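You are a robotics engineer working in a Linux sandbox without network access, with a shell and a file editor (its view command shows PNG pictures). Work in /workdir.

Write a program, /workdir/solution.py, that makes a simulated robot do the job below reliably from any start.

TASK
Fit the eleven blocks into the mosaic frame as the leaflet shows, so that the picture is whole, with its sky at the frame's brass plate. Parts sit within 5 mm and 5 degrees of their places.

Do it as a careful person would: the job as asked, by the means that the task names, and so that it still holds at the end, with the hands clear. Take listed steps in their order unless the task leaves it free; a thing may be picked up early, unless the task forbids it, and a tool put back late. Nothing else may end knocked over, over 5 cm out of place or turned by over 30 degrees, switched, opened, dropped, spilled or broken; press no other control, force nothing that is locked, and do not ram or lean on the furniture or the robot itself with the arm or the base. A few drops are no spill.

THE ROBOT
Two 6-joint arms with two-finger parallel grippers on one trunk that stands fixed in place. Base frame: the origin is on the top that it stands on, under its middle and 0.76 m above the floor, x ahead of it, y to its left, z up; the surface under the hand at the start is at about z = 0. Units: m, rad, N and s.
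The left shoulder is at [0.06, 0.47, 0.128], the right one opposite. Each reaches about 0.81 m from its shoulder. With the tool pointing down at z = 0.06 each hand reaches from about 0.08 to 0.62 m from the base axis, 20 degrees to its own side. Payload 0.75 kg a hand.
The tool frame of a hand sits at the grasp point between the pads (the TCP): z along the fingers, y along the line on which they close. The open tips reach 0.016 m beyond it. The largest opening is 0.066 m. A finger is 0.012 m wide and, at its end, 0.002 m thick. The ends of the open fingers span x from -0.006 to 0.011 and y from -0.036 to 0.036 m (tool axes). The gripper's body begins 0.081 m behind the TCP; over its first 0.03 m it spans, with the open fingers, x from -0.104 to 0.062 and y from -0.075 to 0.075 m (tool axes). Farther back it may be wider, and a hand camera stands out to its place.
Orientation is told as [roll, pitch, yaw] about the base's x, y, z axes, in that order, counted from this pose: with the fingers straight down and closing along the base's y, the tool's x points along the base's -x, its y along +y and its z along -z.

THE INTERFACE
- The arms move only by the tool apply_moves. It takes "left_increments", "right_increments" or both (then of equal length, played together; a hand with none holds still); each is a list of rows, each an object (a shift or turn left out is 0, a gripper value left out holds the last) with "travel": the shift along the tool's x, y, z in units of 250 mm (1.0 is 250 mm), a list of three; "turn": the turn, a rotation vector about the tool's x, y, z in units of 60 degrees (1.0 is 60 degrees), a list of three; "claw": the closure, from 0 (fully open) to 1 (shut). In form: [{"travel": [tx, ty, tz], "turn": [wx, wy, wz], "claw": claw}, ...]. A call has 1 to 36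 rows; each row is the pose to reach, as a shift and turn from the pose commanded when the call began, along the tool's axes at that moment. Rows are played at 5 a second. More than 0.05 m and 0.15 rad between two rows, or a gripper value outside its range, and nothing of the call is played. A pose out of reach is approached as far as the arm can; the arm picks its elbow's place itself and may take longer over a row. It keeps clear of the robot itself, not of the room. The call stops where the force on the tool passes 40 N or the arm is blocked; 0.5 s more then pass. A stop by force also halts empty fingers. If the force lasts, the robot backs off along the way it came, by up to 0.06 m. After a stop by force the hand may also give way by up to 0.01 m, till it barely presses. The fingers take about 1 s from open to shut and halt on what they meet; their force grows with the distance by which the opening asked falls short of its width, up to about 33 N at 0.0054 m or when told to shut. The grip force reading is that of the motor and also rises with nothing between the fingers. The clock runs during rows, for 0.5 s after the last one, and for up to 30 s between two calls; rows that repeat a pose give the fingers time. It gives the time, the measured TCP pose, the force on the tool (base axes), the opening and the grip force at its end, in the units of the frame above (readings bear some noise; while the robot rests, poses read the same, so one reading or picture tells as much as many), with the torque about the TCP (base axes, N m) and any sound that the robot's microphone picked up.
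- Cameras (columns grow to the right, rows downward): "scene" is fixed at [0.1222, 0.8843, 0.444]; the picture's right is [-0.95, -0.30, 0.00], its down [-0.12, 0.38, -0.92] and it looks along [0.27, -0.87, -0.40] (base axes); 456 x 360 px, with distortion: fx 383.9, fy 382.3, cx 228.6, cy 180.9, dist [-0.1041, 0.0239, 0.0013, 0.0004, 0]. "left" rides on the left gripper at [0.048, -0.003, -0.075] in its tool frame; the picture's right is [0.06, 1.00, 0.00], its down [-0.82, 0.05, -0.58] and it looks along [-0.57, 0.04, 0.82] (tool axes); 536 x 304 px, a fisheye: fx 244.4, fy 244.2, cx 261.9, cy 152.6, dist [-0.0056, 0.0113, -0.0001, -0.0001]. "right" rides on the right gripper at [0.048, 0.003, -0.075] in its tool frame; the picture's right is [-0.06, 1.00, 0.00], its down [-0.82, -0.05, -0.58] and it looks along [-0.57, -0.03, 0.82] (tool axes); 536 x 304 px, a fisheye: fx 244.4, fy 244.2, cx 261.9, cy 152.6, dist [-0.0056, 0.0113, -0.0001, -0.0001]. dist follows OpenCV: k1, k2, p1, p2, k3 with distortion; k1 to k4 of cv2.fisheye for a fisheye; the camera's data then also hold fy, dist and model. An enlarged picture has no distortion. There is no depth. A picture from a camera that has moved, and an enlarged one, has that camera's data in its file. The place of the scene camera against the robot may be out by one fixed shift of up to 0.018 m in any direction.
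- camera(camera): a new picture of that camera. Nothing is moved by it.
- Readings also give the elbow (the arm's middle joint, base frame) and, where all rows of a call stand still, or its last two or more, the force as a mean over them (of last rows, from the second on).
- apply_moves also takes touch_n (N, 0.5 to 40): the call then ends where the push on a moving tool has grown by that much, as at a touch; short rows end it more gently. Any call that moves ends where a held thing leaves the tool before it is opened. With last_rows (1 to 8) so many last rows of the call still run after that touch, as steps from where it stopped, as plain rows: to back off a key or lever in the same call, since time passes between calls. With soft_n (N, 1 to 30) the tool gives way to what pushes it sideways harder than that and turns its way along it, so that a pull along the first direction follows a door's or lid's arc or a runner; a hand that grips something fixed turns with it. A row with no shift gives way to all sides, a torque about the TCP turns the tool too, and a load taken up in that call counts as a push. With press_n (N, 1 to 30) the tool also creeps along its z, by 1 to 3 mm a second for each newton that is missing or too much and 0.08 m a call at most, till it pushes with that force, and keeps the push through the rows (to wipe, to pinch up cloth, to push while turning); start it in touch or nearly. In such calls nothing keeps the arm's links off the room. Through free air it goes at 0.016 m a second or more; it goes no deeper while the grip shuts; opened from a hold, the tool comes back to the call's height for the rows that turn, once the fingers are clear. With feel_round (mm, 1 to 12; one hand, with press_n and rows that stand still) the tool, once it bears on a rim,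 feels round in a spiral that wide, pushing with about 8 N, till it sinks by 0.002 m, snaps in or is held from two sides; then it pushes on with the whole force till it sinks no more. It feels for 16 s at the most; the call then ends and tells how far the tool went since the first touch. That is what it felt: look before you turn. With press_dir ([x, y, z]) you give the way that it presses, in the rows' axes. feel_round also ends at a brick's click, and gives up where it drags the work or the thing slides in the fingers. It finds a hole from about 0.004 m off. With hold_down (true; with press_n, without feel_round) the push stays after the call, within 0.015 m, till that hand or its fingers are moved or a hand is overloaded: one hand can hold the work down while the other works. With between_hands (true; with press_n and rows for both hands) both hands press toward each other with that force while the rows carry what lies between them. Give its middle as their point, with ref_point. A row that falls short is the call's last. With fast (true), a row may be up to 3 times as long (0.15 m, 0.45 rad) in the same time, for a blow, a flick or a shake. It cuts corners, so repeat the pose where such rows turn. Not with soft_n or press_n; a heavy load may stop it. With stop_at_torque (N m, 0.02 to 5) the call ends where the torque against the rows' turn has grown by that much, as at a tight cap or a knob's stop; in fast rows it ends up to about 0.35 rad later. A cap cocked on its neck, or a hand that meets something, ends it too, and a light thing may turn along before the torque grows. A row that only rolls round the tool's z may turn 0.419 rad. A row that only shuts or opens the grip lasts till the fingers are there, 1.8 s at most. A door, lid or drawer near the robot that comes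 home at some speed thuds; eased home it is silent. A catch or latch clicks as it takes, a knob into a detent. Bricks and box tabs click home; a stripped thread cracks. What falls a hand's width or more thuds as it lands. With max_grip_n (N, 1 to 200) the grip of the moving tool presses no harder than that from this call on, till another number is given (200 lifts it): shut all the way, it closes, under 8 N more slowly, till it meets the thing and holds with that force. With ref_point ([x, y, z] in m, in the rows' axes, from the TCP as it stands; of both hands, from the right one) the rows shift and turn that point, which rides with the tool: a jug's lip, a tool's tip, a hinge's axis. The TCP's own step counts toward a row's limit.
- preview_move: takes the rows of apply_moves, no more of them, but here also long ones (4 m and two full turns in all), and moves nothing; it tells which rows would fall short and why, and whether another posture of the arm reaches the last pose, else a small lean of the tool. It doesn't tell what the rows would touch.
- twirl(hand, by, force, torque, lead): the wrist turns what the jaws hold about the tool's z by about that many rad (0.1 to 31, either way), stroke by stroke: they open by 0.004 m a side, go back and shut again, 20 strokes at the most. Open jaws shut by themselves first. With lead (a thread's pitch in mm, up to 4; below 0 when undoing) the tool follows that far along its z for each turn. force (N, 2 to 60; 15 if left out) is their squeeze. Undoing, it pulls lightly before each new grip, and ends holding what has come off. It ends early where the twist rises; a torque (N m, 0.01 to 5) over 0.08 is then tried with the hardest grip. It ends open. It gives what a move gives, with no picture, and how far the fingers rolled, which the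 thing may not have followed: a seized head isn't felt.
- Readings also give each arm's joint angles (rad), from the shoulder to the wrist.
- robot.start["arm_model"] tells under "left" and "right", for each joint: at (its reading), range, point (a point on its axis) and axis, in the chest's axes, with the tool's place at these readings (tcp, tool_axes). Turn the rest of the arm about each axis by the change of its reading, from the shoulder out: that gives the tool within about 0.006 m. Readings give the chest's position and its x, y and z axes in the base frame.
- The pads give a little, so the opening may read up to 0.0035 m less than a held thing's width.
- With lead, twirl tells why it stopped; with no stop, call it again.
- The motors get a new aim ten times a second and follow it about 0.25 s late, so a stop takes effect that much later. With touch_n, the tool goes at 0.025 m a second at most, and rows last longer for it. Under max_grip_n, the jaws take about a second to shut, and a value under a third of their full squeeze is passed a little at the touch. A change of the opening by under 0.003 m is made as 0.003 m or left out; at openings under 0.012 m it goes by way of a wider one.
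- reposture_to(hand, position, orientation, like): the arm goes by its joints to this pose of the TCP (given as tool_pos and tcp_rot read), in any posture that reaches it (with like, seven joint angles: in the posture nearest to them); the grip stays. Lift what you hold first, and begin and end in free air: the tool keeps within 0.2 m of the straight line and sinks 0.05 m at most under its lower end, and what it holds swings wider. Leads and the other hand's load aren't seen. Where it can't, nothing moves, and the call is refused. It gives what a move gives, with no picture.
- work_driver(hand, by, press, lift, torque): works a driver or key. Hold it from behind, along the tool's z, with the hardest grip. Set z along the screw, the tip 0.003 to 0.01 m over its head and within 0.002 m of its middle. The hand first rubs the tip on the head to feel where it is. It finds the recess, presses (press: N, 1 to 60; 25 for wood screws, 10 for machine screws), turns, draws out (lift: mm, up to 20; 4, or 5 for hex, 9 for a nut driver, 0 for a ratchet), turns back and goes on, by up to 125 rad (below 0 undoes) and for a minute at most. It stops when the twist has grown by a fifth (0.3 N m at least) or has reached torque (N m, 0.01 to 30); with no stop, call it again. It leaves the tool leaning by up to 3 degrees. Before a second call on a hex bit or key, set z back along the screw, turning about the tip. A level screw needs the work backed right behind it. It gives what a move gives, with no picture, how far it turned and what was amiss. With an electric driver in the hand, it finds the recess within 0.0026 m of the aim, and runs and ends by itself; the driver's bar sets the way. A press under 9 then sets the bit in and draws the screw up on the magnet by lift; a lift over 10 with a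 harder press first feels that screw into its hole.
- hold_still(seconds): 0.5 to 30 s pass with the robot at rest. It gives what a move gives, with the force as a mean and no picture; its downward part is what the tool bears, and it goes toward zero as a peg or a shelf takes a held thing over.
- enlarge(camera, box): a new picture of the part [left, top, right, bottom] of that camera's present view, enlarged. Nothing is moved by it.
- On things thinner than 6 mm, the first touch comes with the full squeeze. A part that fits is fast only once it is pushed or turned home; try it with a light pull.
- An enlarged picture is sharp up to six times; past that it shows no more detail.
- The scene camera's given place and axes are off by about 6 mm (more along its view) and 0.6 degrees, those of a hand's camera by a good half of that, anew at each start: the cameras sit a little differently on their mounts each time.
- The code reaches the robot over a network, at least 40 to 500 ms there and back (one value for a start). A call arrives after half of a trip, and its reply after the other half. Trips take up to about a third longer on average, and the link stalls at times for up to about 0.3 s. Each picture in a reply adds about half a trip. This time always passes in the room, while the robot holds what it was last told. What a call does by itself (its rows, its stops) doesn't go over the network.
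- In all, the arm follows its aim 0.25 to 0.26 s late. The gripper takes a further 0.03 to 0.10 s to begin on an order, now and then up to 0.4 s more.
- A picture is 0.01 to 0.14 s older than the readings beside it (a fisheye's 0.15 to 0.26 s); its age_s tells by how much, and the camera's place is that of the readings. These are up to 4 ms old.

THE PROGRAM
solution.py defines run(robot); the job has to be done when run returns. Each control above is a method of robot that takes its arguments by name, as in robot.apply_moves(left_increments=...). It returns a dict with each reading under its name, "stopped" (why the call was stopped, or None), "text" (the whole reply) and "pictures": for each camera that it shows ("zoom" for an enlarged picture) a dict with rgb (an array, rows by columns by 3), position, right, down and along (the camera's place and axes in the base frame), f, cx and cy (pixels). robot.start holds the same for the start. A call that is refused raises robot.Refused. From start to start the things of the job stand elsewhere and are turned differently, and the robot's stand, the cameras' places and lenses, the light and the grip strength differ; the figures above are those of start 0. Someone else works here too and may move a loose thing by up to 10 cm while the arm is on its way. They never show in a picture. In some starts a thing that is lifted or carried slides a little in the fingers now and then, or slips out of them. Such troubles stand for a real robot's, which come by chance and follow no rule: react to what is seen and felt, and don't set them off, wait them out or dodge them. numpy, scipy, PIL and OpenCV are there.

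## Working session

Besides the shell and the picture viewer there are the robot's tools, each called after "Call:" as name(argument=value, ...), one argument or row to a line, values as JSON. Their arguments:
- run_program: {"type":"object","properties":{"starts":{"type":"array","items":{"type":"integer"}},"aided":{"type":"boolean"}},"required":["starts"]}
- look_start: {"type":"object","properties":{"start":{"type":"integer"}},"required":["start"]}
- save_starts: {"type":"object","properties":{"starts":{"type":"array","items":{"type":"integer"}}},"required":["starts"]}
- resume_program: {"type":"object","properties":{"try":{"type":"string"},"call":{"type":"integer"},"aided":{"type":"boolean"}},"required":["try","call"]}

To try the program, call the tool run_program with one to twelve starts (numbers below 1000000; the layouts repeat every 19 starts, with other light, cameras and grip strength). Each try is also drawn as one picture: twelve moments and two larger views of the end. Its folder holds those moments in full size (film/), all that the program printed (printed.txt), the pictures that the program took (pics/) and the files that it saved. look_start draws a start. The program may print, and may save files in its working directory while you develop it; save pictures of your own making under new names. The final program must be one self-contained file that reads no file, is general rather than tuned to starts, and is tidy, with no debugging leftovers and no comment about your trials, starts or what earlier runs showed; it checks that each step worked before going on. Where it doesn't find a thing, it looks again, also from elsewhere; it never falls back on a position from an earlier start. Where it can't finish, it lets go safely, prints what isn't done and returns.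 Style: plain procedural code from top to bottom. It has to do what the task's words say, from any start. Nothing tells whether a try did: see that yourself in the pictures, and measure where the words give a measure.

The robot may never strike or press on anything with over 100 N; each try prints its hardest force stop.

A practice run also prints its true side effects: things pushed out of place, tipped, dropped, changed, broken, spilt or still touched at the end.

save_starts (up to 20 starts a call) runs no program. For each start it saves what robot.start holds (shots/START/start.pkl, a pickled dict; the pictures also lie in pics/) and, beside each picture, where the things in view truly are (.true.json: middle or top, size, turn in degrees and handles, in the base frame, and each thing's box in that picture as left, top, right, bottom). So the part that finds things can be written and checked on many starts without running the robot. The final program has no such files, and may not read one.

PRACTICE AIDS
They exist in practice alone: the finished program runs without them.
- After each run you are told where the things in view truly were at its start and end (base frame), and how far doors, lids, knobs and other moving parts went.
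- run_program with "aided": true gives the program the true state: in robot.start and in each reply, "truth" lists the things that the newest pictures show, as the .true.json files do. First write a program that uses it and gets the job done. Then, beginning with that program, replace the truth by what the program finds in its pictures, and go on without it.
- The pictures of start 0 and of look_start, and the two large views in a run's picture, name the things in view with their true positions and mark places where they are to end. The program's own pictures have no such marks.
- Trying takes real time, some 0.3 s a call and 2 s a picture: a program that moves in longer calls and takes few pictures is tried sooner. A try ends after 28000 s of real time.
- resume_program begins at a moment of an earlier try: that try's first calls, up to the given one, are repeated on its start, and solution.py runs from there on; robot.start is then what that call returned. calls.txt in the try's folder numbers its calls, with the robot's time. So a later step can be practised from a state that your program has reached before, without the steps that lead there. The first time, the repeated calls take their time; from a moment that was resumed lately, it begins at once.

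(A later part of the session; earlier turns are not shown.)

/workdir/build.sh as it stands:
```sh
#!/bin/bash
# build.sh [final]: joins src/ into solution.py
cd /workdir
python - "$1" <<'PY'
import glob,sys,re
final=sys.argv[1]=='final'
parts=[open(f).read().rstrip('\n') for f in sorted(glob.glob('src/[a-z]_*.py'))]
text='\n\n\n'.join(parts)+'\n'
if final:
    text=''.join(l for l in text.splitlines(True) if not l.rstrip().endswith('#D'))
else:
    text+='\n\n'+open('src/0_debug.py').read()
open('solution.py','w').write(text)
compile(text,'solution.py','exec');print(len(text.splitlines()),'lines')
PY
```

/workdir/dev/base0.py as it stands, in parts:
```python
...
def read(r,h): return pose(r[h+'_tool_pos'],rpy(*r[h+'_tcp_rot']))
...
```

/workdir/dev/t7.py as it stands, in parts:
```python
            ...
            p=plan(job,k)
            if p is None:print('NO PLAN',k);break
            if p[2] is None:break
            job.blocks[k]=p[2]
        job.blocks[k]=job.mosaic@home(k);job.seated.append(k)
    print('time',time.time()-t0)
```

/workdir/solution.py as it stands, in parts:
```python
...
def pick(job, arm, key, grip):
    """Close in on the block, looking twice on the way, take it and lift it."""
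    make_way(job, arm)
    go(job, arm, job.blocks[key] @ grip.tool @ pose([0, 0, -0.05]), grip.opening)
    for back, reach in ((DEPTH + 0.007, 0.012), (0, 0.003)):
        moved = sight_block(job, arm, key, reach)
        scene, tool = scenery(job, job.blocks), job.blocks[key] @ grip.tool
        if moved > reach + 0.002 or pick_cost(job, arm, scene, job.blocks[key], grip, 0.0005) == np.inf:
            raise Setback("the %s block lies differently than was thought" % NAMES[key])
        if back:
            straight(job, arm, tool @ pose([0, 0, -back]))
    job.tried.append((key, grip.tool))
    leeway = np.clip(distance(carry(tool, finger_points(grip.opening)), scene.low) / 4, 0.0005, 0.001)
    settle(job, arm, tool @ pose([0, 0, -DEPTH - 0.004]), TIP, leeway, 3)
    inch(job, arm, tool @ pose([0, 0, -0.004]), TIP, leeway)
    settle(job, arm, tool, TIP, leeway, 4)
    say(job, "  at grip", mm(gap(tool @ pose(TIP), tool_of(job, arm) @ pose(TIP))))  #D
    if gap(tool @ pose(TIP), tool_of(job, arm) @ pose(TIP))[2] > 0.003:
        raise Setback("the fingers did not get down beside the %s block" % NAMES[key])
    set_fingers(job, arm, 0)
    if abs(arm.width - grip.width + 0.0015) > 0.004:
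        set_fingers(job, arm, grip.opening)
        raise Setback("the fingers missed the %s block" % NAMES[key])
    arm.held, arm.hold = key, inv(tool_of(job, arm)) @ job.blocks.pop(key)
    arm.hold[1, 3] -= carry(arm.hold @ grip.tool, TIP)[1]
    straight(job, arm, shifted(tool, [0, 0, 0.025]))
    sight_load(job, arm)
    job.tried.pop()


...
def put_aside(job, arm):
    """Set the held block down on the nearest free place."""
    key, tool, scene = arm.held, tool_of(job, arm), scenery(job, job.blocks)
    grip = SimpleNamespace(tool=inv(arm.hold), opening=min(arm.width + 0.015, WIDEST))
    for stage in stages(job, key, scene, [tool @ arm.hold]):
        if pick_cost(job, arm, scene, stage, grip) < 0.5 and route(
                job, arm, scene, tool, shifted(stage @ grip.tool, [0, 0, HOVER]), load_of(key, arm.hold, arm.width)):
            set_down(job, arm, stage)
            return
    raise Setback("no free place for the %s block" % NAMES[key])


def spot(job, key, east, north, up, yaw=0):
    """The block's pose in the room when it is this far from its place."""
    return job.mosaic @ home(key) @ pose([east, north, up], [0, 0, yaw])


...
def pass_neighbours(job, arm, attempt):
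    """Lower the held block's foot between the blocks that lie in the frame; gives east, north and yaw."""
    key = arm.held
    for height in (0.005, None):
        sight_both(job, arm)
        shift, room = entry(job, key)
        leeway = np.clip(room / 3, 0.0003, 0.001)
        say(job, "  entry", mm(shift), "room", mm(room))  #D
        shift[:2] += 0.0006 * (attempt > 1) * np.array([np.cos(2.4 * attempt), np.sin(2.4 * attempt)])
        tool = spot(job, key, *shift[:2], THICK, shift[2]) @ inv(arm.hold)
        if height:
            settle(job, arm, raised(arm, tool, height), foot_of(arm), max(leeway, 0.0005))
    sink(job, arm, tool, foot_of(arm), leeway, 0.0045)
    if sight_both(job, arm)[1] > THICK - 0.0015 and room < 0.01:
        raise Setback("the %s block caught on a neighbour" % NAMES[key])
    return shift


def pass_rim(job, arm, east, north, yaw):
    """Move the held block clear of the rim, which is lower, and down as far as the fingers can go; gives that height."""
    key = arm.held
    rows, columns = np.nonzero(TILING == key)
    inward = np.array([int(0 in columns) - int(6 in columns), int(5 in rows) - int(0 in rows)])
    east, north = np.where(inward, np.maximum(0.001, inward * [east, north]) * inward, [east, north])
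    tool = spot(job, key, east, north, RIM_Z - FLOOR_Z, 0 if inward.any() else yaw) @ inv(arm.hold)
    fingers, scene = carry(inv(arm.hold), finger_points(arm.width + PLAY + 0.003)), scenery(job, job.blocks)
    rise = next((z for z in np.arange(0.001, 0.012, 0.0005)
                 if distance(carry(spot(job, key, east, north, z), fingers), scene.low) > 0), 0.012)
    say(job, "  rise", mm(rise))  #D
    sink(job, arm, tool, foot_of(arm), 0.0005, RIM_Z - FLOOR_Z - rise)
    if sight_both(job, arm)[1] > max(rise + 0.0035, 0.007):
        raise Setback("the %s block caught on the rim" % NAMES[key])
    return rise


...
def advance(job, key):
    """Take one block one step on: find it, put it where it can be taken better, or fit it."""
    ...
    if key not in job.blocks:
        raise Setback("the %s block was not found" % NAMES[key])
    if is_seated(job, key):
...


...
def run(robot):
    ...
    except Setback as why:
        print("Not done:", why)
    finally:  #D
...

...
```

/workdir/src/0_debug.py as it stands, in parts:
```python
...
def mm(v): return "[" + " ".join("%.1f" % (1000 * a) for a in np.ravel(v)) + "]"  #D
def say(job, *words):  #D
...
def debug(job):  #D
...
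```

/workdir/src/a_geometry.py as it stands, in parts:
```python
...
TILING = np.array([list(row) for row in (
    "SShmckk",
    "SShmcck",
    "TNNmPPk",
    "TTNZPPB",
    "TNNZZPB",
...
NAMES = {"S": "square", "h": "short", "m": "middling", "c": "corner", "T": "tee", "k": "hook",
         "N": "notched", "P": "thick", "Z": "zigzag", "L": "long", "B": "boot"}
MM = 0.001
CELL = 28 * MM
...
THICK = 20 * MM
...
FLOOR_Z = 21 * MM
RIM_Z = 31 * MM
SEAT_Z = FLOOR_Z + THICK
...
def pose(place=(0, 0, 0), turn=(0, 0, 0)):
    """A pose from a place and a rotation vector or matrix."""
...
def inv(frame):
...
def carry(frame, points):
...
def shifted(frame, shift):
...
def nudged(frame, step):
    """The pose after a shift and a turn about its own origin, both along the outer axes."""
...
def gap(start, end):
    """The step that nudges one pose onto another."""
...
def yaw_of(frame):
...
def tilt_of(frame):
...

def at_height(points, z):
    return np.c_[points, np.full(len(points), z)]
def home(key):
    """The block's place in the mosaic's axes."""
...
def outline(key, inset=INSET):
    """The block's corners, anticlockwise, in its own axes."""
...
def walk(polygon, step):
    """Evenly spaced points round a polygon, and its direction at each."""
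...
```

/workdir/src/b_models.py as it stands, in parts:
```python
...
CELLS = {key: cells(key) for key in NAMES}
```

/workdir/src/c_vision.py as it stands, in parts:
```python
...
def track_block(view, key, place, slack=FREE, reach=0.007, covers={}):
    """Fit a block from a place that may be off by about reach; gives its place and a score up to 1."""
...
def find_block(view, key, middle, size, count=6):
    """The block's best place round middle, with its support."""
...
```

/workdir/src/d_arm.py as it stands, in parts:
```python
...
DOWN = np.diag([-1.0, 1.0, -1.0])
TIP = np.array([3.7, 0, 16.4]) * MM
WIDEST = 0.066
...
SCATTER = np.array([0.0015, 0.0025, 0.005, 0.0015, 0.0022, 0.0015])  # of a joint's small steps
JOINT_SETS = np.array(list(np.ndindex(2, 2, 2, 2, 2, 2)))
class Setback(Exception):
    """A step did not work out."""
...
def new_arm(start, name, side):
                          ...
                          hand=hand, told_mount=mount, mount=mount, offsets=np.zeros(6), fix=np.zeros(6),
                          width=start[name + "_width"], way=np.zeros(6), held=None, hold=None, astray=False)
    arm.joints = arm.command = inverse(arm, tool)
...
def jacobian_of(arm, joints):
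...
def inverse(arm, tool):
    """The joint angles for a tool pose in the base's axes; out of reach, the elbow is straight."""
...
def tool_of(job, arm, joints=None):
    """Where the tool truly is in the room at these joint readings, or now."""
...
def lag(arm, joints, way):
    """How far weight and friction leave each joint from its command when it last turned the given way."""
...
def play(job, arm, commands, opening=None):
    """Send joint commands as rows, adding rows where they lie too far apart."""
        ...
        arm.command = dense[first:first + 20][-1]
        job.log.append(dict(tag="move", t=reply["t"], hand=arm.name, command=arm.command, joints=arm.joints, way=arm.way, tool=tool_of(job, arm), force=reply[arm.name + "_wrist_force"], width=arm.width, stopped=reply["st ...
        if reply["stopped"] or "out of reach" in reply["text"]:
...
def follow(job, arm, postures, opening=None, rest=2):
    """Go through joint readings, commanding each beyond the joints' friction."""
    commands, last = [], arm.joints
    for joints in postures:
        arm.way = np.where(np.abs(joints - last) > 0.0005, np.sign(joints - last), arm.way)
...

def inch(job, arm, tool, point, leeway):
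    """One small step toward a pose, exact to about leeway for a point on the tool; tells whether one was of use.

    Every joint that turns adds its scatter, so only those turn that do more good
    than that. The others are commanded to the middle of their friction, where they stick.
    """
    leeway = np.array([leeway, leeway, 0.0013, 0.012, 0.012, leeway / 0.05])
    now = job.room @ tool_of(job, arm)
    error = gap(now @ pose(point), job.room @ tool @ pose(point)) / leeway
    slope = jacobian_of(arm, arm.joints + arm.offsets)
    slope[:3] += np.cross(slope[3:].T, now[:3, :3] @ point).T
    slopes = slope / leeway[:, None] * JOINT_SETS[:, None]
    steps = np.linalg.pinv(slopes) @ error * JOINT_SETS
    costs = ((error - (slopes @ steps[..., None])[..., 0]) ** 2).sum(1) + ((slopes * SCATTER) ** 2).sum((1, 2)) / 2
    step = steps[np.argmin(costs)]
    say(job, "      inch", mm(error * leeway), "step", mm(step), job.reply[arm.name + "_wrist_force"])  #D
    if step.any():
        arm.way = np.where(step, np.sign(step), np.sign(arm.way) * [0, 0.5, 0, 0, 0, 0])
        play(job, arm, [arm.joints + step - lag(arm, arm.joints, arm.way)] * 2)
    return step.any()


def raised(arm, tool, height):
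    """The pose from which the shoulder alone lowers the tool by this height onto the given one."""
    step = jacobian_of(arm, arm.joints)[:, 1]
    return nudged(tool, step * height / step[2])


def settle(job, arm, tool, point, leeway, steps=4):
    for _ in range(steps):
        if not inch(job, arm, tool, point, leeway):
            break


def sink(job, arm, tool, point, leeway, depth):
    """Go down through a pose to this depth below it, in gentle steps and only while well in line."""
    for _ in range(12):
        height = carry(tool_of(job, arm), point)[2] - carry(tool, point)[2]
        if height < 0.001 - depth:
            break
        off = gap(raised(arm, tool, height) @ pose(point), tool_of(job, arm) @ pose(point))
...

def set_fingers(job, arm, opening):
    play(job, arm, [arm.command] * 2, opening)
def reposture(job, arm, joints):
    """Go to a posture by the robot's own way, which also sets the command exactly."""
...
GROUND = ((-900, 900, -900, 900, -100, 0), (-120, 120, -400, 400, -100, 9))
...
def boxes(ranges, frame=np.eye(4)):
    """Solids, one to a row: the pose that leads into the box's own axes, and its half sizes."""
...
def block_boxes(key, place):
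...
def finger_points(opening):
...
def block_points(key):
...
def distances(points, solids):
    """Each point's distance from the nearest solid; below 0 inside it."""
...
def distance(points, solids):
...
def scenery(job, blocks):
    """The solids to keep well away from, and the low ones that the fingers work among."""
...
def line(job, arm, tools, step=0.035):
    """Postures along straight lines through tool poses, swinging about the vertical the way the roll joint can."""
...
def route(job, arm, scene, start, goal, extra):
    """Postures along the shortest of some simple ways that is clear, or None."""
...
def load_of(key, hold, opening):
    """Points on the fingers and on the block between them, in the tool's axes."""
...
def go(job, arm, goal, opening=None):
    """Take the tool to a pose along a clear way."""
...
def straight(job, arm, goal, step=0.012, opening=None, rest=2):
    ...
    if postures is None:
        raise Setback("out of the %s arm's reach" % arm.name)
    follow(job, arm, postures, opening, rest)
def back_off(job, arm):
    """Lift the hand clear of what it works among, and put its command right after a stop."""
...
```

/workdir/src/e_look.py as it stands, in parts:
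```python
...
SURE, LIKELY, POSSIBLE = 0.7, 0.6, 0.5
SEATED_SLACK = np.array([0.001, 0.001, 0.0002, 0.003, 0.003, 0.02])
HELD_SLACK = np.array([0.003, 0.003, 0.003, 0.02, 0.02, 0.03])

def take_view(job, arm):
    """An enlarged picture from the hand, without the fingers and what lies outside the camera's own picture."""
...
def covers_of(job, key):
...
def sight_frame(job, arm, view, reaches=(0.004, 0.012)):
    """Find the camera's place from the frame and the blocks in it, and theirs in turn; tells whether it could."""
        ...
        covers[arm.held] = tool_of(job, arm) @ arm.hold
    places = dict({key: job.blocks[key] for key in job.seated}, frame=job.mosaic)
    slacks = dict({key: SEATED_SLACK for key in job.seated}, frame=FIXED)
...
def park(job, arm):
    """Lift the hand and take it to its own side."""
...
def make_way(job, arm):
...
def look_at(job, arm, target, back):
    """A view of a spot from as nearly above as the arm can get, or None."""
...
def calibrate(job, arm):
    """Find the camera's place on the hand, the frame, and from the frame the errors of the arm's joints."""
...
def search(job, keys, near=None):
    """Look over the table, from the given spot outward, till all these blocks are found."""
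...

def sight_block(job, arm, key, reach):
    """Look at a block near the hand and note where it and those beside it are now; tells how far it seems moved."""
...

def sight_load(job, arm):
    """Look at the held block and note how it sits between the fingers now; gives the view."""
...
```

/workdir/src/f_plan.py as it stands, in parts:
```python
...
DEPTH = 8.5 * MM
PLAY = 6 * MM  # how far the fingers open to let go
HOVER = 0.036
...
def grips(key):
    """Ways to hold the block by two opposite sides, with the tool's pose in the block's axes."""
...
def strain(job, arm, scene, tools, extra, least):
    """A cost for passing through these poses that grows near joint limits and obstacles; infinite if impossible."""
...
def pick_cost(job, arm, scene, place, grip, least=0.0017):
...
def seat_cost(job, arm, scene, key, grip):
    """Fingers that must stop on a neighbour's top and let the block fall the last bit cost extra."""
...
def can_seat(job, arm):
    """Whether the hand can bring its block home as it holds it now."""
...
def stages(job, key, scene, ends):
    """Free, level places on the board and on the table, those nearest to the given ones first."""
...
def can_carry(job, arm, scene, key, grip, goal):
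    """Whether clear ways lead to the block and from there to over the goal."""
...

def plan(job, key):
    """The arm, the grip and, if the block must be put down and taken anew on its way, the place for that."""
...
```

```bash
cd /workdir && cp -r src /tmp/src_016
python - <<'E'
import re
def sub(f,a,b):
    s=open(f).read();assert s.count(a)==1,(f,a,s.count(a));open(f,'w').write(s.replace(a,b))
A='src/a_geometry.py'
sub(A,'''         "N": "notched", "P": "thick", "Z"''','''         "P": "thick", "N": "notched", "Z"''')
sub(A,'RIM_Z = 31 * MM','RIM_Z = 30.6 * MM')
sub(A,'''def at_height(points, z):''','''def levelled(frame, z=None):
    return pose([*frame[:2, 3], frame[2, 3] if z is None else z], [0, 0, yaw_of(frame)])


def at_height(points, z):''')
D='src/d_arm.py'
sub(D,'way=np.zeros(6), held=None, hold=None, astray=False)','way=np.zeros(6), stuck=np.zeros(6), held=None, hold=None,\n                          astray=False)')
sub(D,'''    commands, last = [], arm.joints
''','''    commands, last, arm.stuck = [], arm.joints, np.zeros(6)
''')
s=open(D).read()
a=s.index('def inch(');b=s.index('def set_fingers(')
s=s[:a]+'''def inch(job, arm, tool, point, leeway):
    """One small step toward a pose, exact to about leeway for a point on the tool; tells whether one was of use.

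    Every joint that turns adds its scatter, so only those turn that do more good
    than that. The others are commanded to the middle of their friction, where they stick.
    """
    leeway = np.array([leeway, leeway, 0.0013, 0.018, 0.018, leeway / 0.05])
    before, now = arm.joints, job.room @ tool_of(job, arm)
    error = gap(now @ pose(point), job.room @ tool @ pose(point)) / leeway
    slope = jacobian_of(arm, before + arm.offsets)
    slope[:3] += np.cross(slope[3:].T, now[:3, :3] @ point).T
    slopes = slope / leeway[:, None] * JOINT_SETS[:, None]
    steps = np.linalg.pinv(slopes) @ error * JOINT_SETS
    left = ((error - (slopes @ steps[..., None])[..., 0]) ** 2).sum(1)
    step = steps[np.argmin(left + ((slopes ** 2).sum(1) * (SCATTER ** 2 / 2 + (0.06 * steps) ** 2)).sum(1))]
    say(job, "      inch", mm(error * leeway), "step", mm(step), mm(arm.stuck * (arm.stuck * step > 0)))  #D
    if step.any():
        arm.way = np.where(step, np.sign(step), np.sign(arm.way) * [0, 0.5, 0, 0, 0, 0])
        more = arm.stuck * (arm.stuck * step > 0)
        play(job, arm, [before + step + more - lag(arm, before, arm.way)] * 2)
        arm.stuck = np.clip(more + 0.002 * np.sign(step), -0.005, 0.005) * (step * (arm.joints - before) < step ** 2 / 4)
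    return step.any()


def raised(arm, tool, height):
    """The pose from which the shoulder alone lowers the tool by this height onto the given one."""
    step = jacobian_of(arm, arm.joints)[:, 1]
    return nudged(tool, step * height / step[2])


def miss(job, arm, tool, point):
    """How far a point on the tool is from its place at this pose: sideways, counting yaw too, and upward."""
    height = carry(tool_of(job, arm), point)[2] - carry(tool, point)[2]
    off = gap(raised(arm, tool, height) @ pose(point), tool_of(job, arm) @ pose(point))
    return np.linalg.norm(off[[0, 1, 5]] * [1, 1, 0.04]), height


def settle(job, arm, tool, point, leeway, steps=4):
    for _ in range(steps):
        sideways, height = miss(job, arm, tool, point)
        if (sideways < leeway and abs(height) < 0.0015) or not inch(job, arm, tool, point, leeway / 1.4):
            break


def sink(job, arm, tool, point, leeway, depth):
    """Go down through a pose to this depth below it in gentle steps, lining up first; tells whether it got there."""
    stalls = 0
    for _ in range(12):
        height = miss(job, arm, tool, point)[1]
        if height < 0.0012 - depth or stalls == 2:
            break
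        if height > -0.0015 and not stalls:
            settle(job, arm, raised(arm, tool, height), point, leeway, 3)
            height = miss(job, arm, tool, point)[1]
        inch(job, arm, raised(arm, tool, min(max(height - 0.0045, -depth), height - 0.003)), point, 0.0008)
        stalls = stalls + 1 if miss(job, arm, tool, point)[1] > height - 0.0012 else 0
    return miss(job, arm, tool, point)[1] < 0.002 - depth


'''+s[b:]
open(D,'w').write(s)

E_='src/e_look.py'
sub(E_,'''HELD_SLACK =''','''LEVEL_SLACK = np.array([0.005, 0.005, 0.005, 0.004, 0.004, 0.1])
HELD_SLACK =''')
sub(E_,'''    places = dict({key: job.blocks[key] for key in job.seated}, frame=job.mosaic)''','''    places = dict({key: levelled(job.blocks[key], SEAT_Z) for key in job.seated}, frame=job.mosaic)''')
s=open(E_).read()
a=s.index('def sight_block(');b=s.index('def sight_load(')
s=s[:a]+'''def locate(job, view, key, reach):
    """A block's place near the one noted, and its score. Glare can feign a tilt, so a level place is preferred."""
    before, covers = job.blocks[key], covers_of(job, key)
    place, score = track_block(view, key, before, reach=reach, covers=covers)
    if score < SURE:
        place, score = max((place, score), find_block(view, key, before[:3, 3], 0.12), key=lambda found: found[1])
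    level, level_score = max((track_block(view, key, levelled(start), LEVEL_SLACK, 0.003, covers)
                              for start in (place, before)), key=lambda found: found[1])
    say(job, "  sight", key, "free %.2f level %.2f" % (score, level_score), "tilt %.1f %.1f" % (np.degrees(tilt_of(place)), np.degrees(tilt_of(level))))  #D
    return (level, level_score) if level_score > score - 0.035 else (place, score)


def sight_block(job, arm, key, reach):
    """Look at a block near the hand and note where it and those beside it are now; tells how far it seems moved."""
    view, before = take_view(job, arm), job.blocks[key]
    if np.abs(carry(inv(job.mosaic), before[:3, 3])[:2]).max() < 0.11:
        sight_frame(job, arm, view)
    place, score = locate(job, view, key, reach)
    say(job, "  sight", key, round(score, 2), "moved", mm(gap(before, place)), "off", job.off(key, place)); view.entry["found"][key] = place  #D
    if score < POSSIBLE:
        forget(job, key)
        raise Setback("the %s block is not where it was" % NAMES[key])
    job.blocks[key] = place
    for other, was in covers_of(job, key).items():
        if other not in job.seated and np.linalg.norm(gap(was, place)[:3]) < 0.13:
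            now, score = track_block(view, other, was, reach=max(reach, 0.006), covers=covers_of(job, other))
            if score > SURE:
                job.blocks[other] = now
                view.entry["found"][other] = now  #D
    return np.abs(gap(before, place)[:3]).max()


def forget(job, key):
    job.lost[key] = job.blocks.pop(key)[:3, 3]
    job.seated = [other for other in job.seated if other != key]


def inspect(job, keys):
    """Look at these blocks in the frame from above, with the hand that is nearer."""
    x, y, _ = np.mean([job.blocks[key][:3, 3] for key in keys], 0)
    arm = job.arms[int(carry(job.room, [x, y, 0])[1] < 0)]
    view = look_at(job, arm, [x / 2 - 0.05, y / 2, SEAT_Z], 0.11)
    job.seated = [key for key in job.seated if key not in keys]
    if view is None or not sight_frame(job, arm, view, (0.004, 0.012, 0.025)):
        raise Setback("the frame is not seen")
    for key in keys:
        job.blocks[key], score = locate(job, view, key, 0.005)
        say(job, "  inspect", key, round(score, 2), "off", job.off(key, job.blocks[key])); view.entry["found"][key] = job.blocks[key]  #D
        if score < POSSIBLE:
            forget(job, key)


'''+s[b:]
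open(E_,'w').write(s)

F='src/f_plan.py'
s=open(F).read()
a=s.index('def plan(')
s=s[:a]+'''def best_of_each_kind(options):
    """Of the possible options, the cheapest for each arm and each attitude of the hand, cheapest first."""
    kinds = {}
    for cost, arm, grip in sorted(options, key=lambda option: option[0]):
        if cost < np.inf:
            kinds.setdefault((arm.name, *grip.tool[:3, :3].round(2).ravel()), (cost, arm, grip))
    return list(kinds.values())


def cheapest(job, scene, place, options):
    """The option that costs least when the block is to be gripped at this place as well."""
    best = (np.inf, None, None)
    for cost, arm, grip in options:
        if cost < best[0]:
            best = min(best, (cost + pick_cost(job, arm, scene, place, grip), arm, grip), key=lambda option: option[0])
    return best


def plan(job, key):
    """The arm, the grip and, if the block must be put down and taken anew on its way, the place for that."""
    place, everything, rest = job.blocks[key], scenery(job, job.blocks), scenery(job, covers_of(job, key))
    takes, seats, plans = [], [], []
    for grip in grips(key):
        for arm in job.arms:
            failures = sum(other == key and np.abs(tool - grip.tool).max() < 0.1 for other, tool in job.tried)
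            taking = grip.cost + pick_cost(job, arm, everything, place, grip) + 0.6 * failures
            seating = seat_cost(job, arm, rest, key, grip)
            takes.append((taking, arm, grip))
            seats.append((grip.cost + seating, arm, grip))
            plans.append((taking + seating, arm, grip, None))
    takes, seats = best_of_each_kind(takes), best_of_each_kind(seats)
    plans = [option for option in plans if option[0] < np.inf]
    if takes and seats and all(option[0] > takes[0][0] + seats[0][0] + 1.5 for option in plans):
        staged = []
        for stage in stages(job, key, rest, [place, job.mosaic @ home(key)]):
            there = scenery(job, dict(job.blocks, **{key: stage}))
            onward = cheapest(job, there, stage, seats)[0]
            cost, arm, grip = cheapest(job, there, stage, takes if onward < np.inf else [])
            staged += [(cost + onward + 1.5, arm, grip, stage)] if arm else []
            if len(staged) > 30:
                break
        plans += staged
    for cost, arm, grip, stage in sorted(plans, key=lambda option: round(option[0], 1))[:25]:
        if can_carry(job, arm, rest, key, grip, job.mosaic @ home(key) if stage is None else stage):
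            say(job, "plan", key, arm.name, "cost", round(cost, 2), "at", mm(carry(grip.tool, TIP)), "width", round(grip.width, 3), "yaw", round(np.degrees(yaw_of(grip.tool @ pose(turn=DOWN)))), "pitch", round(np.degrees(np.arcsin(grip.tool[2, 0]))), "stage", None if stage is None else mm(gap(np.eye(4), stage)))  #D
            return arm, grip, stage
    return None


# ---------------------------------------------------------------- choosing a stroke

def stroke(job, key, spots, shift):
    """How the closed fingertips can lie on one of these spots of the block's top and draw it by the shift, or None."""
    scene, fingers, options = scenery(job, covers_of(job, key)), finger_points(0), []
    for lean, toward, spin in [(0, 0, spin) for spin in range(0, 360, 45)] + [
            (lean, toward, spin) for lean in (18, 30, 40, 50) for toward in range(0, 360, 30) for spin in range(0, 360, 90)]:
        turn = Rotation.from_euler("zyz", [spin, lean, toward], degrees=True).as_matrix() @ DOWN
        tips = fingers @ turn.T
        lowest = tips[tips[:, 2] < tips[:, 2].min() + 1e-4].mean(0)
        for rank, spot in enumerate(spots):
            tool = pose(carry(job.blocks[key], [*spot, 0]) - lowest, turn)
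            tools = [tool @ pose([0, 0, -0.05]), shifted(tool, [0, 0, 0.01]), tool, shifted(tool, shift)]
            for arm in job.arms:
                cost = lean / 40 + 0.25 * rank
                if all(cost < option[0] + 0.3 for option in options):
                    cost += strain(job, arm, scene, tools, fingers, 0)
                    options += [(cost, arm, tool, spot)] if cost < np.inf else []
    for cost, arm, tool, spot in sorted(options, key=lambda option: option[0]):
        if route(job, arm, scenery(job, job.blocks), tool_of(job, arm), tool @ pose([0, 0, -0.05]), finger_points(WIDEST)):
            say(job, "stroke", key, arm.name, "cost", round(cost, 2), "spot", mm(spot), "shift", mm(shift), "axis", tool[:3, 2].round(2), "x", tool[:3, 0].round(2))  #D
            return SimpleNamespace(arm=arm, tool=tool, spot=np.r_[spot, 0], shift=np.asarray(shift))
    return None


def middle_spots(key):
    """Spots well inside the block's top, the nearest to its middle first."""
    spots = np.array([(a + b) / 2 for i, a in enumerate(CELLS[key]) for b in CELLS[key][i:]
                      if np.linalg.norm(a - b) < 1.1 * CELL])
    return spots[np.argsort(np.linalg.norm(spots - CELLS[key].mean(0), axis=1))]


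def way_out(job, key):
    """A stroke along the shortest free way that takes the block to where it can be gripped, or None."""
    place = job.blocks[key]
    rim = carry(levelled(place), at_height(walk(outline(key), 0.005)[0], -0.012))
    handy = sorted(grips(key), key=lambda grip: grip.cost)[:40]
    inward = np.arctan2(-place[1, 3] / 4, -0.04 - place[0, 3])
    for others in (covers_of(job, key), {other: job.blocks[other] for other in job.seated}):
        scene = scenery(job, others)
        solids = np.vstack([scene.low, scene.tall])
        least = min(distance(rim, solids), 0.002) - 0.001
        for length in (0.035, 0.055, 0.08):
            for angle in inward + 0.4 * np.array([0, 1, -1, 2, -2, 3, -3, 4, -4, 6, -6, 8]):
                shift = length * np.array([np.cos(angle), np.sin(angle), 0])
                if all(distance(rim + part * shift, solids) > least for part in np.linspace(0.1, 1, 10)):
                    goal = resting(job, key, levelled(shifted(place, shift), place[2, 3] + 0.006))
                    there = scenery(job, dict(others, **{key: goal}))
                    if any(pick_cost(job, arm, there, goal, grip) < 0.4 for grip in handy for arm in job.arms):
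                        found = stroke(job, key, middle_spots(key)[:5], gap(place, goal)[:3])
                        if found:
                            return found
    return None


def resting(job, key, place):
    """The place lowered till the block meets something."""
    points, solids = block_points(key), scenery(job, covers_of(job, key)).low
    drop = next((z for z in np.arange(0, 0.3, MM) if distance(carry(place, points) - [0, 0, z], solids) < -0.0015), 0)
    return shifted(place, [0, 0, -max(drop - 0.002, 0)])
'''
open(F,'w').write(s)
E
cat > src/g_task.py <<'E'
# ---------------------------------------------------------------- handling the blocks

# Where each block is pushed once it is in, east and north of its place in millimetres. That lies
# beyond what it then touches, so the blocks close up and those to come have all the room there is.
SNUG = {"S": (-4, 4), "h": (-5, 4), "m": (-6, 4), "c": (-7, -2), "T": (-4, -2), "k": (4, 4),
        "P": (5, 5), "N": (-5, 5), "Z": (0, 5), "L": (2, 5), "B": (-4, 4)}
# The blocks that go in between two others, with the one to their west and the one to their east.
BETWEEN = {"P": "mk", "N": "Tm", "Z": "NP"}


def pick(job, arm, key, grip):
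    """Close in on the block, looking twice on the way, take it and lift it."""
    make_way(job, arm)
    go(job, arm, job.blocks[key] @ grip.tool @ pose([0, 0, -0.05]), grip.opening)
    for back, reach in ((DEPTH + 0.007, 0.012), (0, 0.003)):
        moved = sight_block(job, arm, key, reach)
        scene, tool = scenery(job, job.blocks), job.blocks[key] @ grip.tool
        if moved > reach + 0.002 or pick_cost(job, arm, scene, job.blocks[key], grip, 0.0005) == np.inf:
            raise Setback("the %s block lies differently than was thought" % NAMES[key])
        if back:
            straight(job, arm, tool @ pose([0, 0, -back]))
    job.tried.append((key, grip.tool))
    leeway = np.clip(distance(carry(tool, finger_points(grip.opening)), scene.low) / 3, 0.0008, 0.0015)
    settle(job, arm, tool @ pose([0, 0, -DEPTH - 0.004]), TIP, leeway, 3)
    inch(job, arm, tool @ pose([0, 0, -0.004]), TIP, leeway)
    settle(job, arm, tool, TIP, leeway)
    say(job, "  at grip", mm(gap(tool @ pose(TIP), tool_of(job, arm) @ pose(TIP))))  #D
    if miss(job, arm, tool, TIP)[1] > 0.003:
        raise Setback("the fingers did not get down beside the %s block" % NAMES[key])
    set_fingers(job, arm, 0)
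    if abs(arm.width - grip.width + 0.0015) > 0.004:
        set_fingers(job, arm, grip.opening)
        raise Setback("the fingers missed the %s block" % NAMES[key])
    arm.held, arm.hold = key, inv(tool_of(job, arm)) @ job.blocks.pop(key)
    arm.hold[1, 3] -= carry(arm.hold @ grip.tool, TIP)[1]
    straight(job, arm, shifted(tool, [0, 0, 0.025]))
    sight_load(job, arm)
    job.tried.pop()


def withdraw(job, arm, key, reach):
    """Lift the hand off the block and see where the block has come to lie."""
    above = shifted(tool_of(job, arm), [0, 0, 0.025])
    inch(job, arm, shifted(above, [0, 0, -0.013]), TIP, 0.001)
    straight(job, arm, above, rest=0)
    back = above @ pose([0, 0, -0.02])
    clear = strain(job, arm, scenery(job, job.blocks), [back], finger_points(WIDEST), 0.002) < np.inf
    straight(job, arm, back if clear else above, opening=WIDEST, rest=5 if arm.width < 0.02 else 3)
    sight_block(job, arm, key, reach)


def let_go(job, arm):
    """Stop pushing, open the fingers a little and withdraw."""
    key = arm.held
    job.blocks[key], arm.held = resting(job, key, tool_of(job, arm) @ arm.hold), None
    arm.way = np.zeros(6)
    play(job, arm, [arm.joints - lag(arm, arm.joints, arm.way)] * 3, min(arm.width + PLAY + 0.002, WIDEST))
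    withdraw(job, arm, key, 0.006)


def drag(job, key, move):
    """Press the closed fingertips lightly on the block's top and draw it along."""
    arm, before = move.arm, carry(job.blocks[key], move.spot)
    make_way(job, arm)
    go(job, arm, move.tool @ pose([0, 0, -0.05]), WIDEST)
    if sight_block(job, arm, key, 0.012) > 0.014:
        raise Setback("the %s block lies differently than was thought" % NAMES[key])
    tool = shifted(move.tool, carry(job.blocks[key], move.spot) - before)
    set_fingers(job, arm, 0)
    straight(job, arm, shifted(tool, [0, 0, 0.008]))
    settle(job, arm, shifted(tool, [0, 0, 0.005]), TIP, 0.0015, 2)
    pressed = shifted(tool, [0, 0, -0.006])
    postures = line(job, arm, [pressed, shifted(pressed, move.shift)], 0.005)
    if postures is None:
        raise Setback("out of the %s arm's reach" % arm.name)
    straight(job, arm, pressed, 0.005)
    say(job, "  pressed", mm(gap(tool @ pose(TIP), tool_of(job, arm) @ pose(TIP))), job.reply[arm.name + "_wrist_force"])  #D
    follow(job, arm, postures)
    say(job, "  dragged", mm(gap(tool @ pose(TIP), tool_of(job, arm) @ pose(TIP))), job.reply[arm.name + "_wrist_force"])  #D
    if np.linalg.norm(move.shift) > 0.02:
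        job.blocks[key] = shifted(job.blocks[key], move.shift)
    withdraw(job, arm, key, 0.012)


def foot_of(arm):
    return carry(arm.hold, [0, 0, -THICK])


def set_down(job, arm, place):
    go(job, arm, shifted(place, [0, 0, HOVER]) @ inv(arm.hold))
    sight_load(job, arm)
    straight(job, arm, shifted(place, [0, 0, 0.007]) @ inv(arm.hold))
    sink(job, arm, place @ inv(arm.hold), foot_of(arm), 0.004, 0)
    let_go(job, arm)


def put_aside(job, arm):
    """Set the held block down on the nearest free place."""
    key, tool, scene = arm.held, tool_of(job, arm), scenery(job, job.blocks)
    grip = SimpleNamespace(tool=inv(arm.hold), opening=min(arm.width + 0.015, WIDEST))
    for stage in stages(job, key, scene, [tool @ arm.hold]):
        if pick_cost(job, arm, scene, stage, grip) < 0.5 and route(
                job, arm, scene, tool, shifted(stage @ grip.tool, [0, 0, HOVER]), load_of(key, arm.hold, arm.width)):
            set_down(job, arm, stage)
            return
    raise Setback("no free place for the %s block" % NAMES[key])


# ---------------------------------------------------------------- fitting a block

def near_home(job, key, east, north, up, yaw=0):
    """The block's pose in the room when it is this far from its place."""
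    return job.mosaic @ home(key) @ pose([east, north, up], [0, 0, yaw])


def offset(job, key):
    """How far the block lies from its place: east, north, up and turns about these."""
    return gap(home(key), inv(job.mosaic) @ job.blocks[key])


def inward_of(key):
    """The way, east and north, that leads the block away from the rims that it lies against."""
    rows, columns = np.nonzero(TILING == key)
    return np.array([int(0 in columns) - int(6 in columns), int(5 in rows) - int(0 in rows)])


def entry(job, key):
    """East, north and yaw at which the block best passes between its neighbours, its room there and the tightest way."""
    solids = np.vstack([boxes(GROUND)] + [block_boxes(other, job.blocks[other]) for other in job.seated])
    points = at_height(np.vstack([outline(key), walk(outline(key), 0.003)[0]]), -THICK / 2)
    liked = np.r_[3.5 * inward_of(key), 0]

    def room(shift):
        return distances(carry(near_home(job, key, *shift[:2] * MM, 0, shift[2] / 50), points), solids) / MM

    best = minimize(lambda shift: np.exp(-room(shift) / 0.7).sum() + 0.03 * ((shift - liked) ** 2 * [1, 1, 4]).sum(),
                    np.zeros(3), method="Powell").x
    tightest = min(np.eye(3)[:2], key=lambda way: max(room(best + 1.5 * way).min(), room(best - 1.5 * way).min()))
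    return best * [MM, MM, 1 / 50], room(best).min() * MM, tightest


def sight_both(job, arm):
    """Look at the held block and the frame; gives the height of the block's highest corner over the floor."""
    if not sight_frame(job, arm, sight_load(job, arm)):
        say(job, "SETBACK", "(frame not seen)")  #D
    say(job, "   NOW", mm(gap(home(arm.held) @ pose([0, 0, -THICK]), inv(job.mosaic) @ tool_of(job, arm) @ arm.hold @ pose([0, 0, -THICK]))), "off", job.off(arm.held, tool_of(job, arm) @ arm.hold))  #D
    return carry(tool_of(job, arm) @ arm.hold, at_height(outline(arm.held), -THICK))[:, 2].max() - FLOOR_Z


def pass_neighbours(job, arm, attempt):
    """Lower the held block's foot between the blocks that lie in the frame; gives east, north and yaw."""
    key = arm.held
    for height in (0.005, None):
        sight_both(job, arm)
        shift, room, tightest = entry(job, key)
        leeway = np.clip(room / 2, 0.0007, 0.002)
        say(job, "  entry", mm(shift), "room", mm(room), tightest)  #D
        shift[:2] += 0.0007 * (attempt > 1) * np.array([np.cos(2.4 * attempt), np.sin(2.4 * attempt)])
        tool = near_home(job, key, *shift[:2], THICK, shift[2]) @ inv(arm.hold)
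        if height:
            settle(job, arm, raised(arm, tool, height), foot_of(arm), max(leeway, 0.001))
    if not sink(job, arm, tool, foot_of(arm), leeway, 0.005):
        say(job, "  rub")  #D
        rub = [near_home(job, key, *(shift + tightest * size * MM)[:2], THICK - 0.005, shift[2]) @ inv(arm.hold)
               for size in (0, 2.5, -2.5, 3.5, -3.5, 0)]
        follow(job, arm, line(job, arm, rub, 0.002) or [arm.joints])
    if sight_both(job, arm) > THICK - 0.0015 and room < 0.01:
        raise Setback("the %s block caught on a neighbour" % NAMES[key])
    return shift


def pass_rim(job, arm, attempt, east, north, yaw):
    """Push the held block clear of the rim, which is lower, and take it down as far as the fingers can go."""
    key, inward = arm.held, inward_of(arm.held)
    east, north = np.where(inward, np.maximum((2.5 + min(attempt, 3) / 2) * MM, inward * [east, north]) * inward, [east, north])
    tool = near_home(job, key, east, north, RIM_Z - FLOOR_Z, 0 if inward.any() else yaw) @ inv(arm.hold)
    fingers, scene = carry(inv(arm.hold), finger_points(arm.width + PLAY + 0.003)), scenery(job, job.blocks)
    rise = next((z for z in np.arange(0.002, 0.012, 0.0005)
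                 if distance(carry(near_home(job, key, 0, 0, z), fingers), scene.low) > 0), 0.012)
    say(job, "  rise", mm(rise))  #D
    sink(job, arm, tool, foot_of(arm), 0.0015, RIM_Z - FLOOR_Z - rise)
    if sight_both(job, arm) > max(rise + 0.004, 0.008):
        raise Setback("the %s block caught on the rim" % NAMES[key])
    return rise


def insert(job, arm):
    key = arm.held
    attempt, job.attempts[key] = job.attempts[key], job.attempts[key] + 1
    go(job, arm, near_home(job, key, 0, 0, HOVER) @ inv(arm.hold))
    rise = pass_rim(job, arm, attempt, *pass_neighbours(job, arm, attempt))
    settle(job, arm, near_home(job, key, *np.array(SNUG[key]) * MM, rise) @ inv(arm.hold), foot_of(arm), 0.0015, 3)
    let_go(job, arm)


def make_room(job, key):
    """If the two blocks that this one goes between lie close, draw one of them aside; tells whether it did."""
    if key not in BETWEEN or job.shoves[key] > job.attempts[key] // 2 + 1:
        return False
    cells = [CELLS[other][np.argmin(np.linalg.norm(CELLS[other] + gap(home(key), home(other))[:2], axis=1))]
             for other in BETWEEN[key]]
    west, east = (offset(job, other)[0] - offset(job, other)[5] * cell[1] for other, cell in zip(BETWEEN[key], cells))
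    say(job, "  between", mm(west), mm(east))  #D
    if east - west > 0.0015:
        return False
    job.shoves[key] += 1
    which = int(east + west < 0)
    shift = job.mosaic[:3, 0] * ((0.008 - east) if which else (-0.008 - west))
    move = stroke(job, BETWEEN[key][which], [cells[which]], shift)
    if move:
        drag(job, BETWEEN[key][which], move)
    return bool(move)


def is_seated(job, key):
    off, top = offset(job, key), carry(job.blocks[key], at_height(outline(key), 0))[:, 2].max()
    if np.hypot(*off[:2]) < 0.05 and key not in job.seated: say(job, "SEAT", key, mm(off), mm(top - SEAT_Z))  #D
    return np.hypot(*off[:2]) < 0.007 and abs(off[5]) < 0.08 and top < SEAT_Z + 0.0035


def is_nearly_seated(job, key):
    off = offset(job, key)
    return np.hypot(*off[:2]) < 0.014 and abs(off[5]) < 0.2 and off[2] < 0.013


def press_home(job, key):
    """A stroke that presses on the block where it stands highest and draws it to its place, or None."""
    spots = sorted(middle_spots(key), key=lambda spot: -round(carry(job.blocks[key], [*spot, 0])[2] / 0.004))
    shift = np.r_[0.004 * inward_of(key) - offset(job, key)[:2], -max(offset(job, key)[2], 0) / 2]
    return stroke(job, key, spots[:3], job.mosaic[:3, :3] @ shift)


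# ---------------------------------------------------------------- the job

def advance(job, key):
    """Take one block one step on: find it, put it where it can be gripped better, fit it or check it."""
    for arm in job.arms:
        if arm.held:
            sight_load(job, arm)
            if arm.held == key and job.attempts[key] % 4 < 3 and can_seat(job, arm):
                insert(job, arm)
            else:
                job.attempts[arm.held] += 1
                put_aside(job, arm)
            return
    if key not in job.blocks:
        search(job, [key], job.lost.get(key))
    if key not in job.blocks:
        raise Setback("the %s block was not found" % NAMES[key])
    if is_nearly_seated(job, key) and not is_seated(job, key):
        inspect(job, [key])
    if key not in job.blocks or is_seated(job, key):
        job.seated += [key] if key in job.blocks else []
        return
    nearly = is_nearly_seated(job, key)
    if not nearly and make_room(job, key):
        return
    job.presses[key] += nearly
    steps = None if nearly and job.presses[key] % 3 else plan(job, key)
    if steps is None:
        move = press_home(job, key) if nearly else way_out(job, key)
        if move is None:
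            forget(job, key)
            raise Setback("the %s block can be neither gripped nor drawn" % NAMES[key])
        drag(job, key, move)
        return
    arm, grip, stage = steps
    pick(job, arm, key, grip)
    if stage is not None:
        set_down(job, arm, stage)
    elif can_seat(job, arm):
        insert(job, arm)


def recover(job):
    """After a setback, get the hands clear and note a block that has left them."""
    for arm in job.arms:
        tool = tool_of(job, arm)
        back_off(job, arm)
        if arm.held and arm.width < 0.02:
            job.lost[arm.held], arm.held = (tool @ arm.hold)[:3, 3], None


def check_whole(job):
    """Look over the finished picture, one half with each hand; tells whether every block lies flat in its place."""
    for side in (1, -1):
        half = [key for key in NAMES if (side * (job.mosaic @ home(key))[1, 3] > 1e-4) or (side < 0 and abs((job.mosaic @ home(key))[1, 3]) < 1e-4)]
        inspect(job, half)
        job.seated += [key for key in half if key in job.blocks and is_seated(job, key)]
    return len(job.seated) == len(NAMES)


def run(robot):
    job = SimpleNamespace(robot=robot, arms=[new_arm(robot.start, "left", 1), new_arm(robot.start, "right", -1)],
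                          room=pose([0.33, -0.04, 0]), mosaic=np.eye(4), blocks={}, seated=[], lost={}, tried=[],
                          attempts=dict.fromkeys(NAMES, 0), shoves=dict.fromkeys(NAMES, 0), presses=dict.fromkeys(NAMES, 0),
                          doubt=np.diag([0.1, 0.1, 0.001, 0.001, 0.001, 0.02] + ([0.04] * 5 + [0.06]) * 2) ** 2)
    debug(job)  #D
    try:
        for arm in job.arms:
            reposture(job, arm, inverse(arm, pose([0.29, 0.39 * arm.side, 0.22], DOWN)))
        for arm in job.arms:
            calibrate(job, arm)
        search(job, list(NAMES))
        steps, trouble = dict.fromkeys([*NAMES, None], 0), False
        while max(steps.values()) < 14:
            key = next((key for key in NAMES if key not in job.seated), None)
            steps[key] += 1
            try:
                if trouble:
                    recover(job)
                trouble = False
                if key:
                    advance(job, key)
                elif check_whole(job):
                    break
            except (Setback, robot.Refused) as why:
                say(job, "SETBACK", why)  #D
                trouble = True
        for arm in job.arms:
            park(job, arm)
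    except Setback as why:
        print("Not done:", why)
    finally:  #D
        say(job, "END", "".join(job.seated)); pickle.dump(job.log, open("log.pkl", "wb"))  #D
E
./build.sh
cd dev && python - <<'E'
s=open('t7.py').read()
s=s.replace("if p is None:print('NO PLAN',k);break","""if p is None:
                print('NO PLAN',k);mv=way_out(job,k)
                if mv is None:print('NO WAY');break
                job.blocks[k]=levelled(shifted(job.blocks[k],mv.shift));continue""")
open('t7.py','w').write(s)
E
(timeout 570 python t7.py 1 3 7 8 > /tmp/t7a.txt 2>&1 & timeout 570 python t7.py 11 13 14 15 > /tmp/t7b.txt 2>&1; wait); cat > ../dev/t7.awk <<'E'
/^start/{printf "\n%s: ",$0} /^plan/{printf "%s%s%s(%s) ",$2,substr($3,1,1),($NF=="None"?"":"*"),$5} /^NO/{printf "%s ",$0} /^stroke/{printf "\n   %s\n   ",$0} /^time/{printf "t=%d",$2} /Error/{print}
E
cat /tmp/t7a.txt /tmp/t7b.txt | awk -f t7.awk
```

```text
1709 lines

start 1 [0.35 0.  ]: Sr(2.22) hr(0.63) NO PLAN m 
   stroke m right cost 2.13 spot [0.0 14.0] shift [-80.0 2.1 6.0] axis [ 0.66 -0.38 -0.64] x [-0.56  0.32 -0.77]
   mr*(2.67) mr(0.59) cr(0.45) Tl(0.06) kr(0.66) Pr(0.84) Nl(1.24) Zl(1.0) Ll(1.15) Bl*(3.83) Bl(1.91) t=26
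start 3 [0.35 0.  ]: Sr(2.37) hr(0.63) mr*(2.23) mr(0.59) cr(1.41) Tl(1.16) kr(0.66) NO PLAN P 
   stroke P right cost 1.0 spot [14.0 0.0] shift [-79.4 -9.7 0.0] axis [ 0.43 -0.25 -0.87] x [ 0.75 -0.43  0.5 ]
   Pr(0.13) Nl(1.24) Zl(0.85) Ll(1.15) Bl*(3.83) Bl(1.91) t=25
start 7 [0.35 0.  ]: Sr*(2.44) Sr(0.94) hr*(2.13) hr(0.63) NO PLAN m 
   stroke m right cost 1.0 spot [0.0 0.0] shift [-80.0 1.1 0.0] axis [ 0.64 -0.   -0.77] x [-0. -1. -0.]
   mr(0.59) cr(0.45) Tl(0.42) kr(0.66) Pr(0.13) Nl(1.24) Zl(0.84) Ll(1.15) Bl*(5.05) Bl(1.91) t=25
start 8 [ 0.3  -0.05]: Sr(0.24) hr(1.45) mr(1.3) cr(0.22) Tl(0.06) kr(0.66) Pr(0.13) Nl(1.33) Zl(1.71) Ll(1.32) Bl*(4.01) Bl(2.31) t=18
start 11 [ 0.3  -0.05]: Sr(0.58) hr(2.11) mr(1.3) cr(0.2) Tl(0.06) kr(0.66) Pr(0.13) Nl(1.34) Zl(1.71) Ll(1.32) Bl*(4.05) Bl(2.32) t=18
start 13 [0.35 0.  ]: Sr(1.49) hr*(2.2) hr(0.63) NO PLAN m 
   stroke m right cost 0.45 spot [0.0 0.0] shift [-30.8 16.6 0.0] axis [ 0.27 -0.15 -0.95] x [ 0.82 -0.48  0.31]
   mr(1.71) cr(1.41) Tl(0.06) kr(0.66) Pr(0.13) Nl(1.24) Zl(0.77) Ll(1.15) Bl*(3.83) Bl(1.91) t=21
start 14 [ 0.35 -0.05]: Sr(0.64) hr(0.29) NO PLAN m 
   stroke m right cost 2.32 spot [0.0 -28.0] shift [-54.9 3.7 0.0] axis [ 0.56 -0.32 -0.77] x [ 0.66 -0.38  0.64]
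   mr(1.86) cr(0.34) Tl(0.06) kr(0.66) Pr(1.14) Nl(1.53) Zr(1.71) Ll(1.15) Bl*(4.12) Bl(2.42) t=21
start 15 [ 0.35 -0.1 ]: Sr(0.54) NO PLAN h NO WAY mr(1.33) cr(0.2) Tl(1.13) kr(0.66) Pr(0.13) Nl(1.95) Zr(1.78) Ll(1.32) Bl*(3.61) Br(1.64) t=23
```

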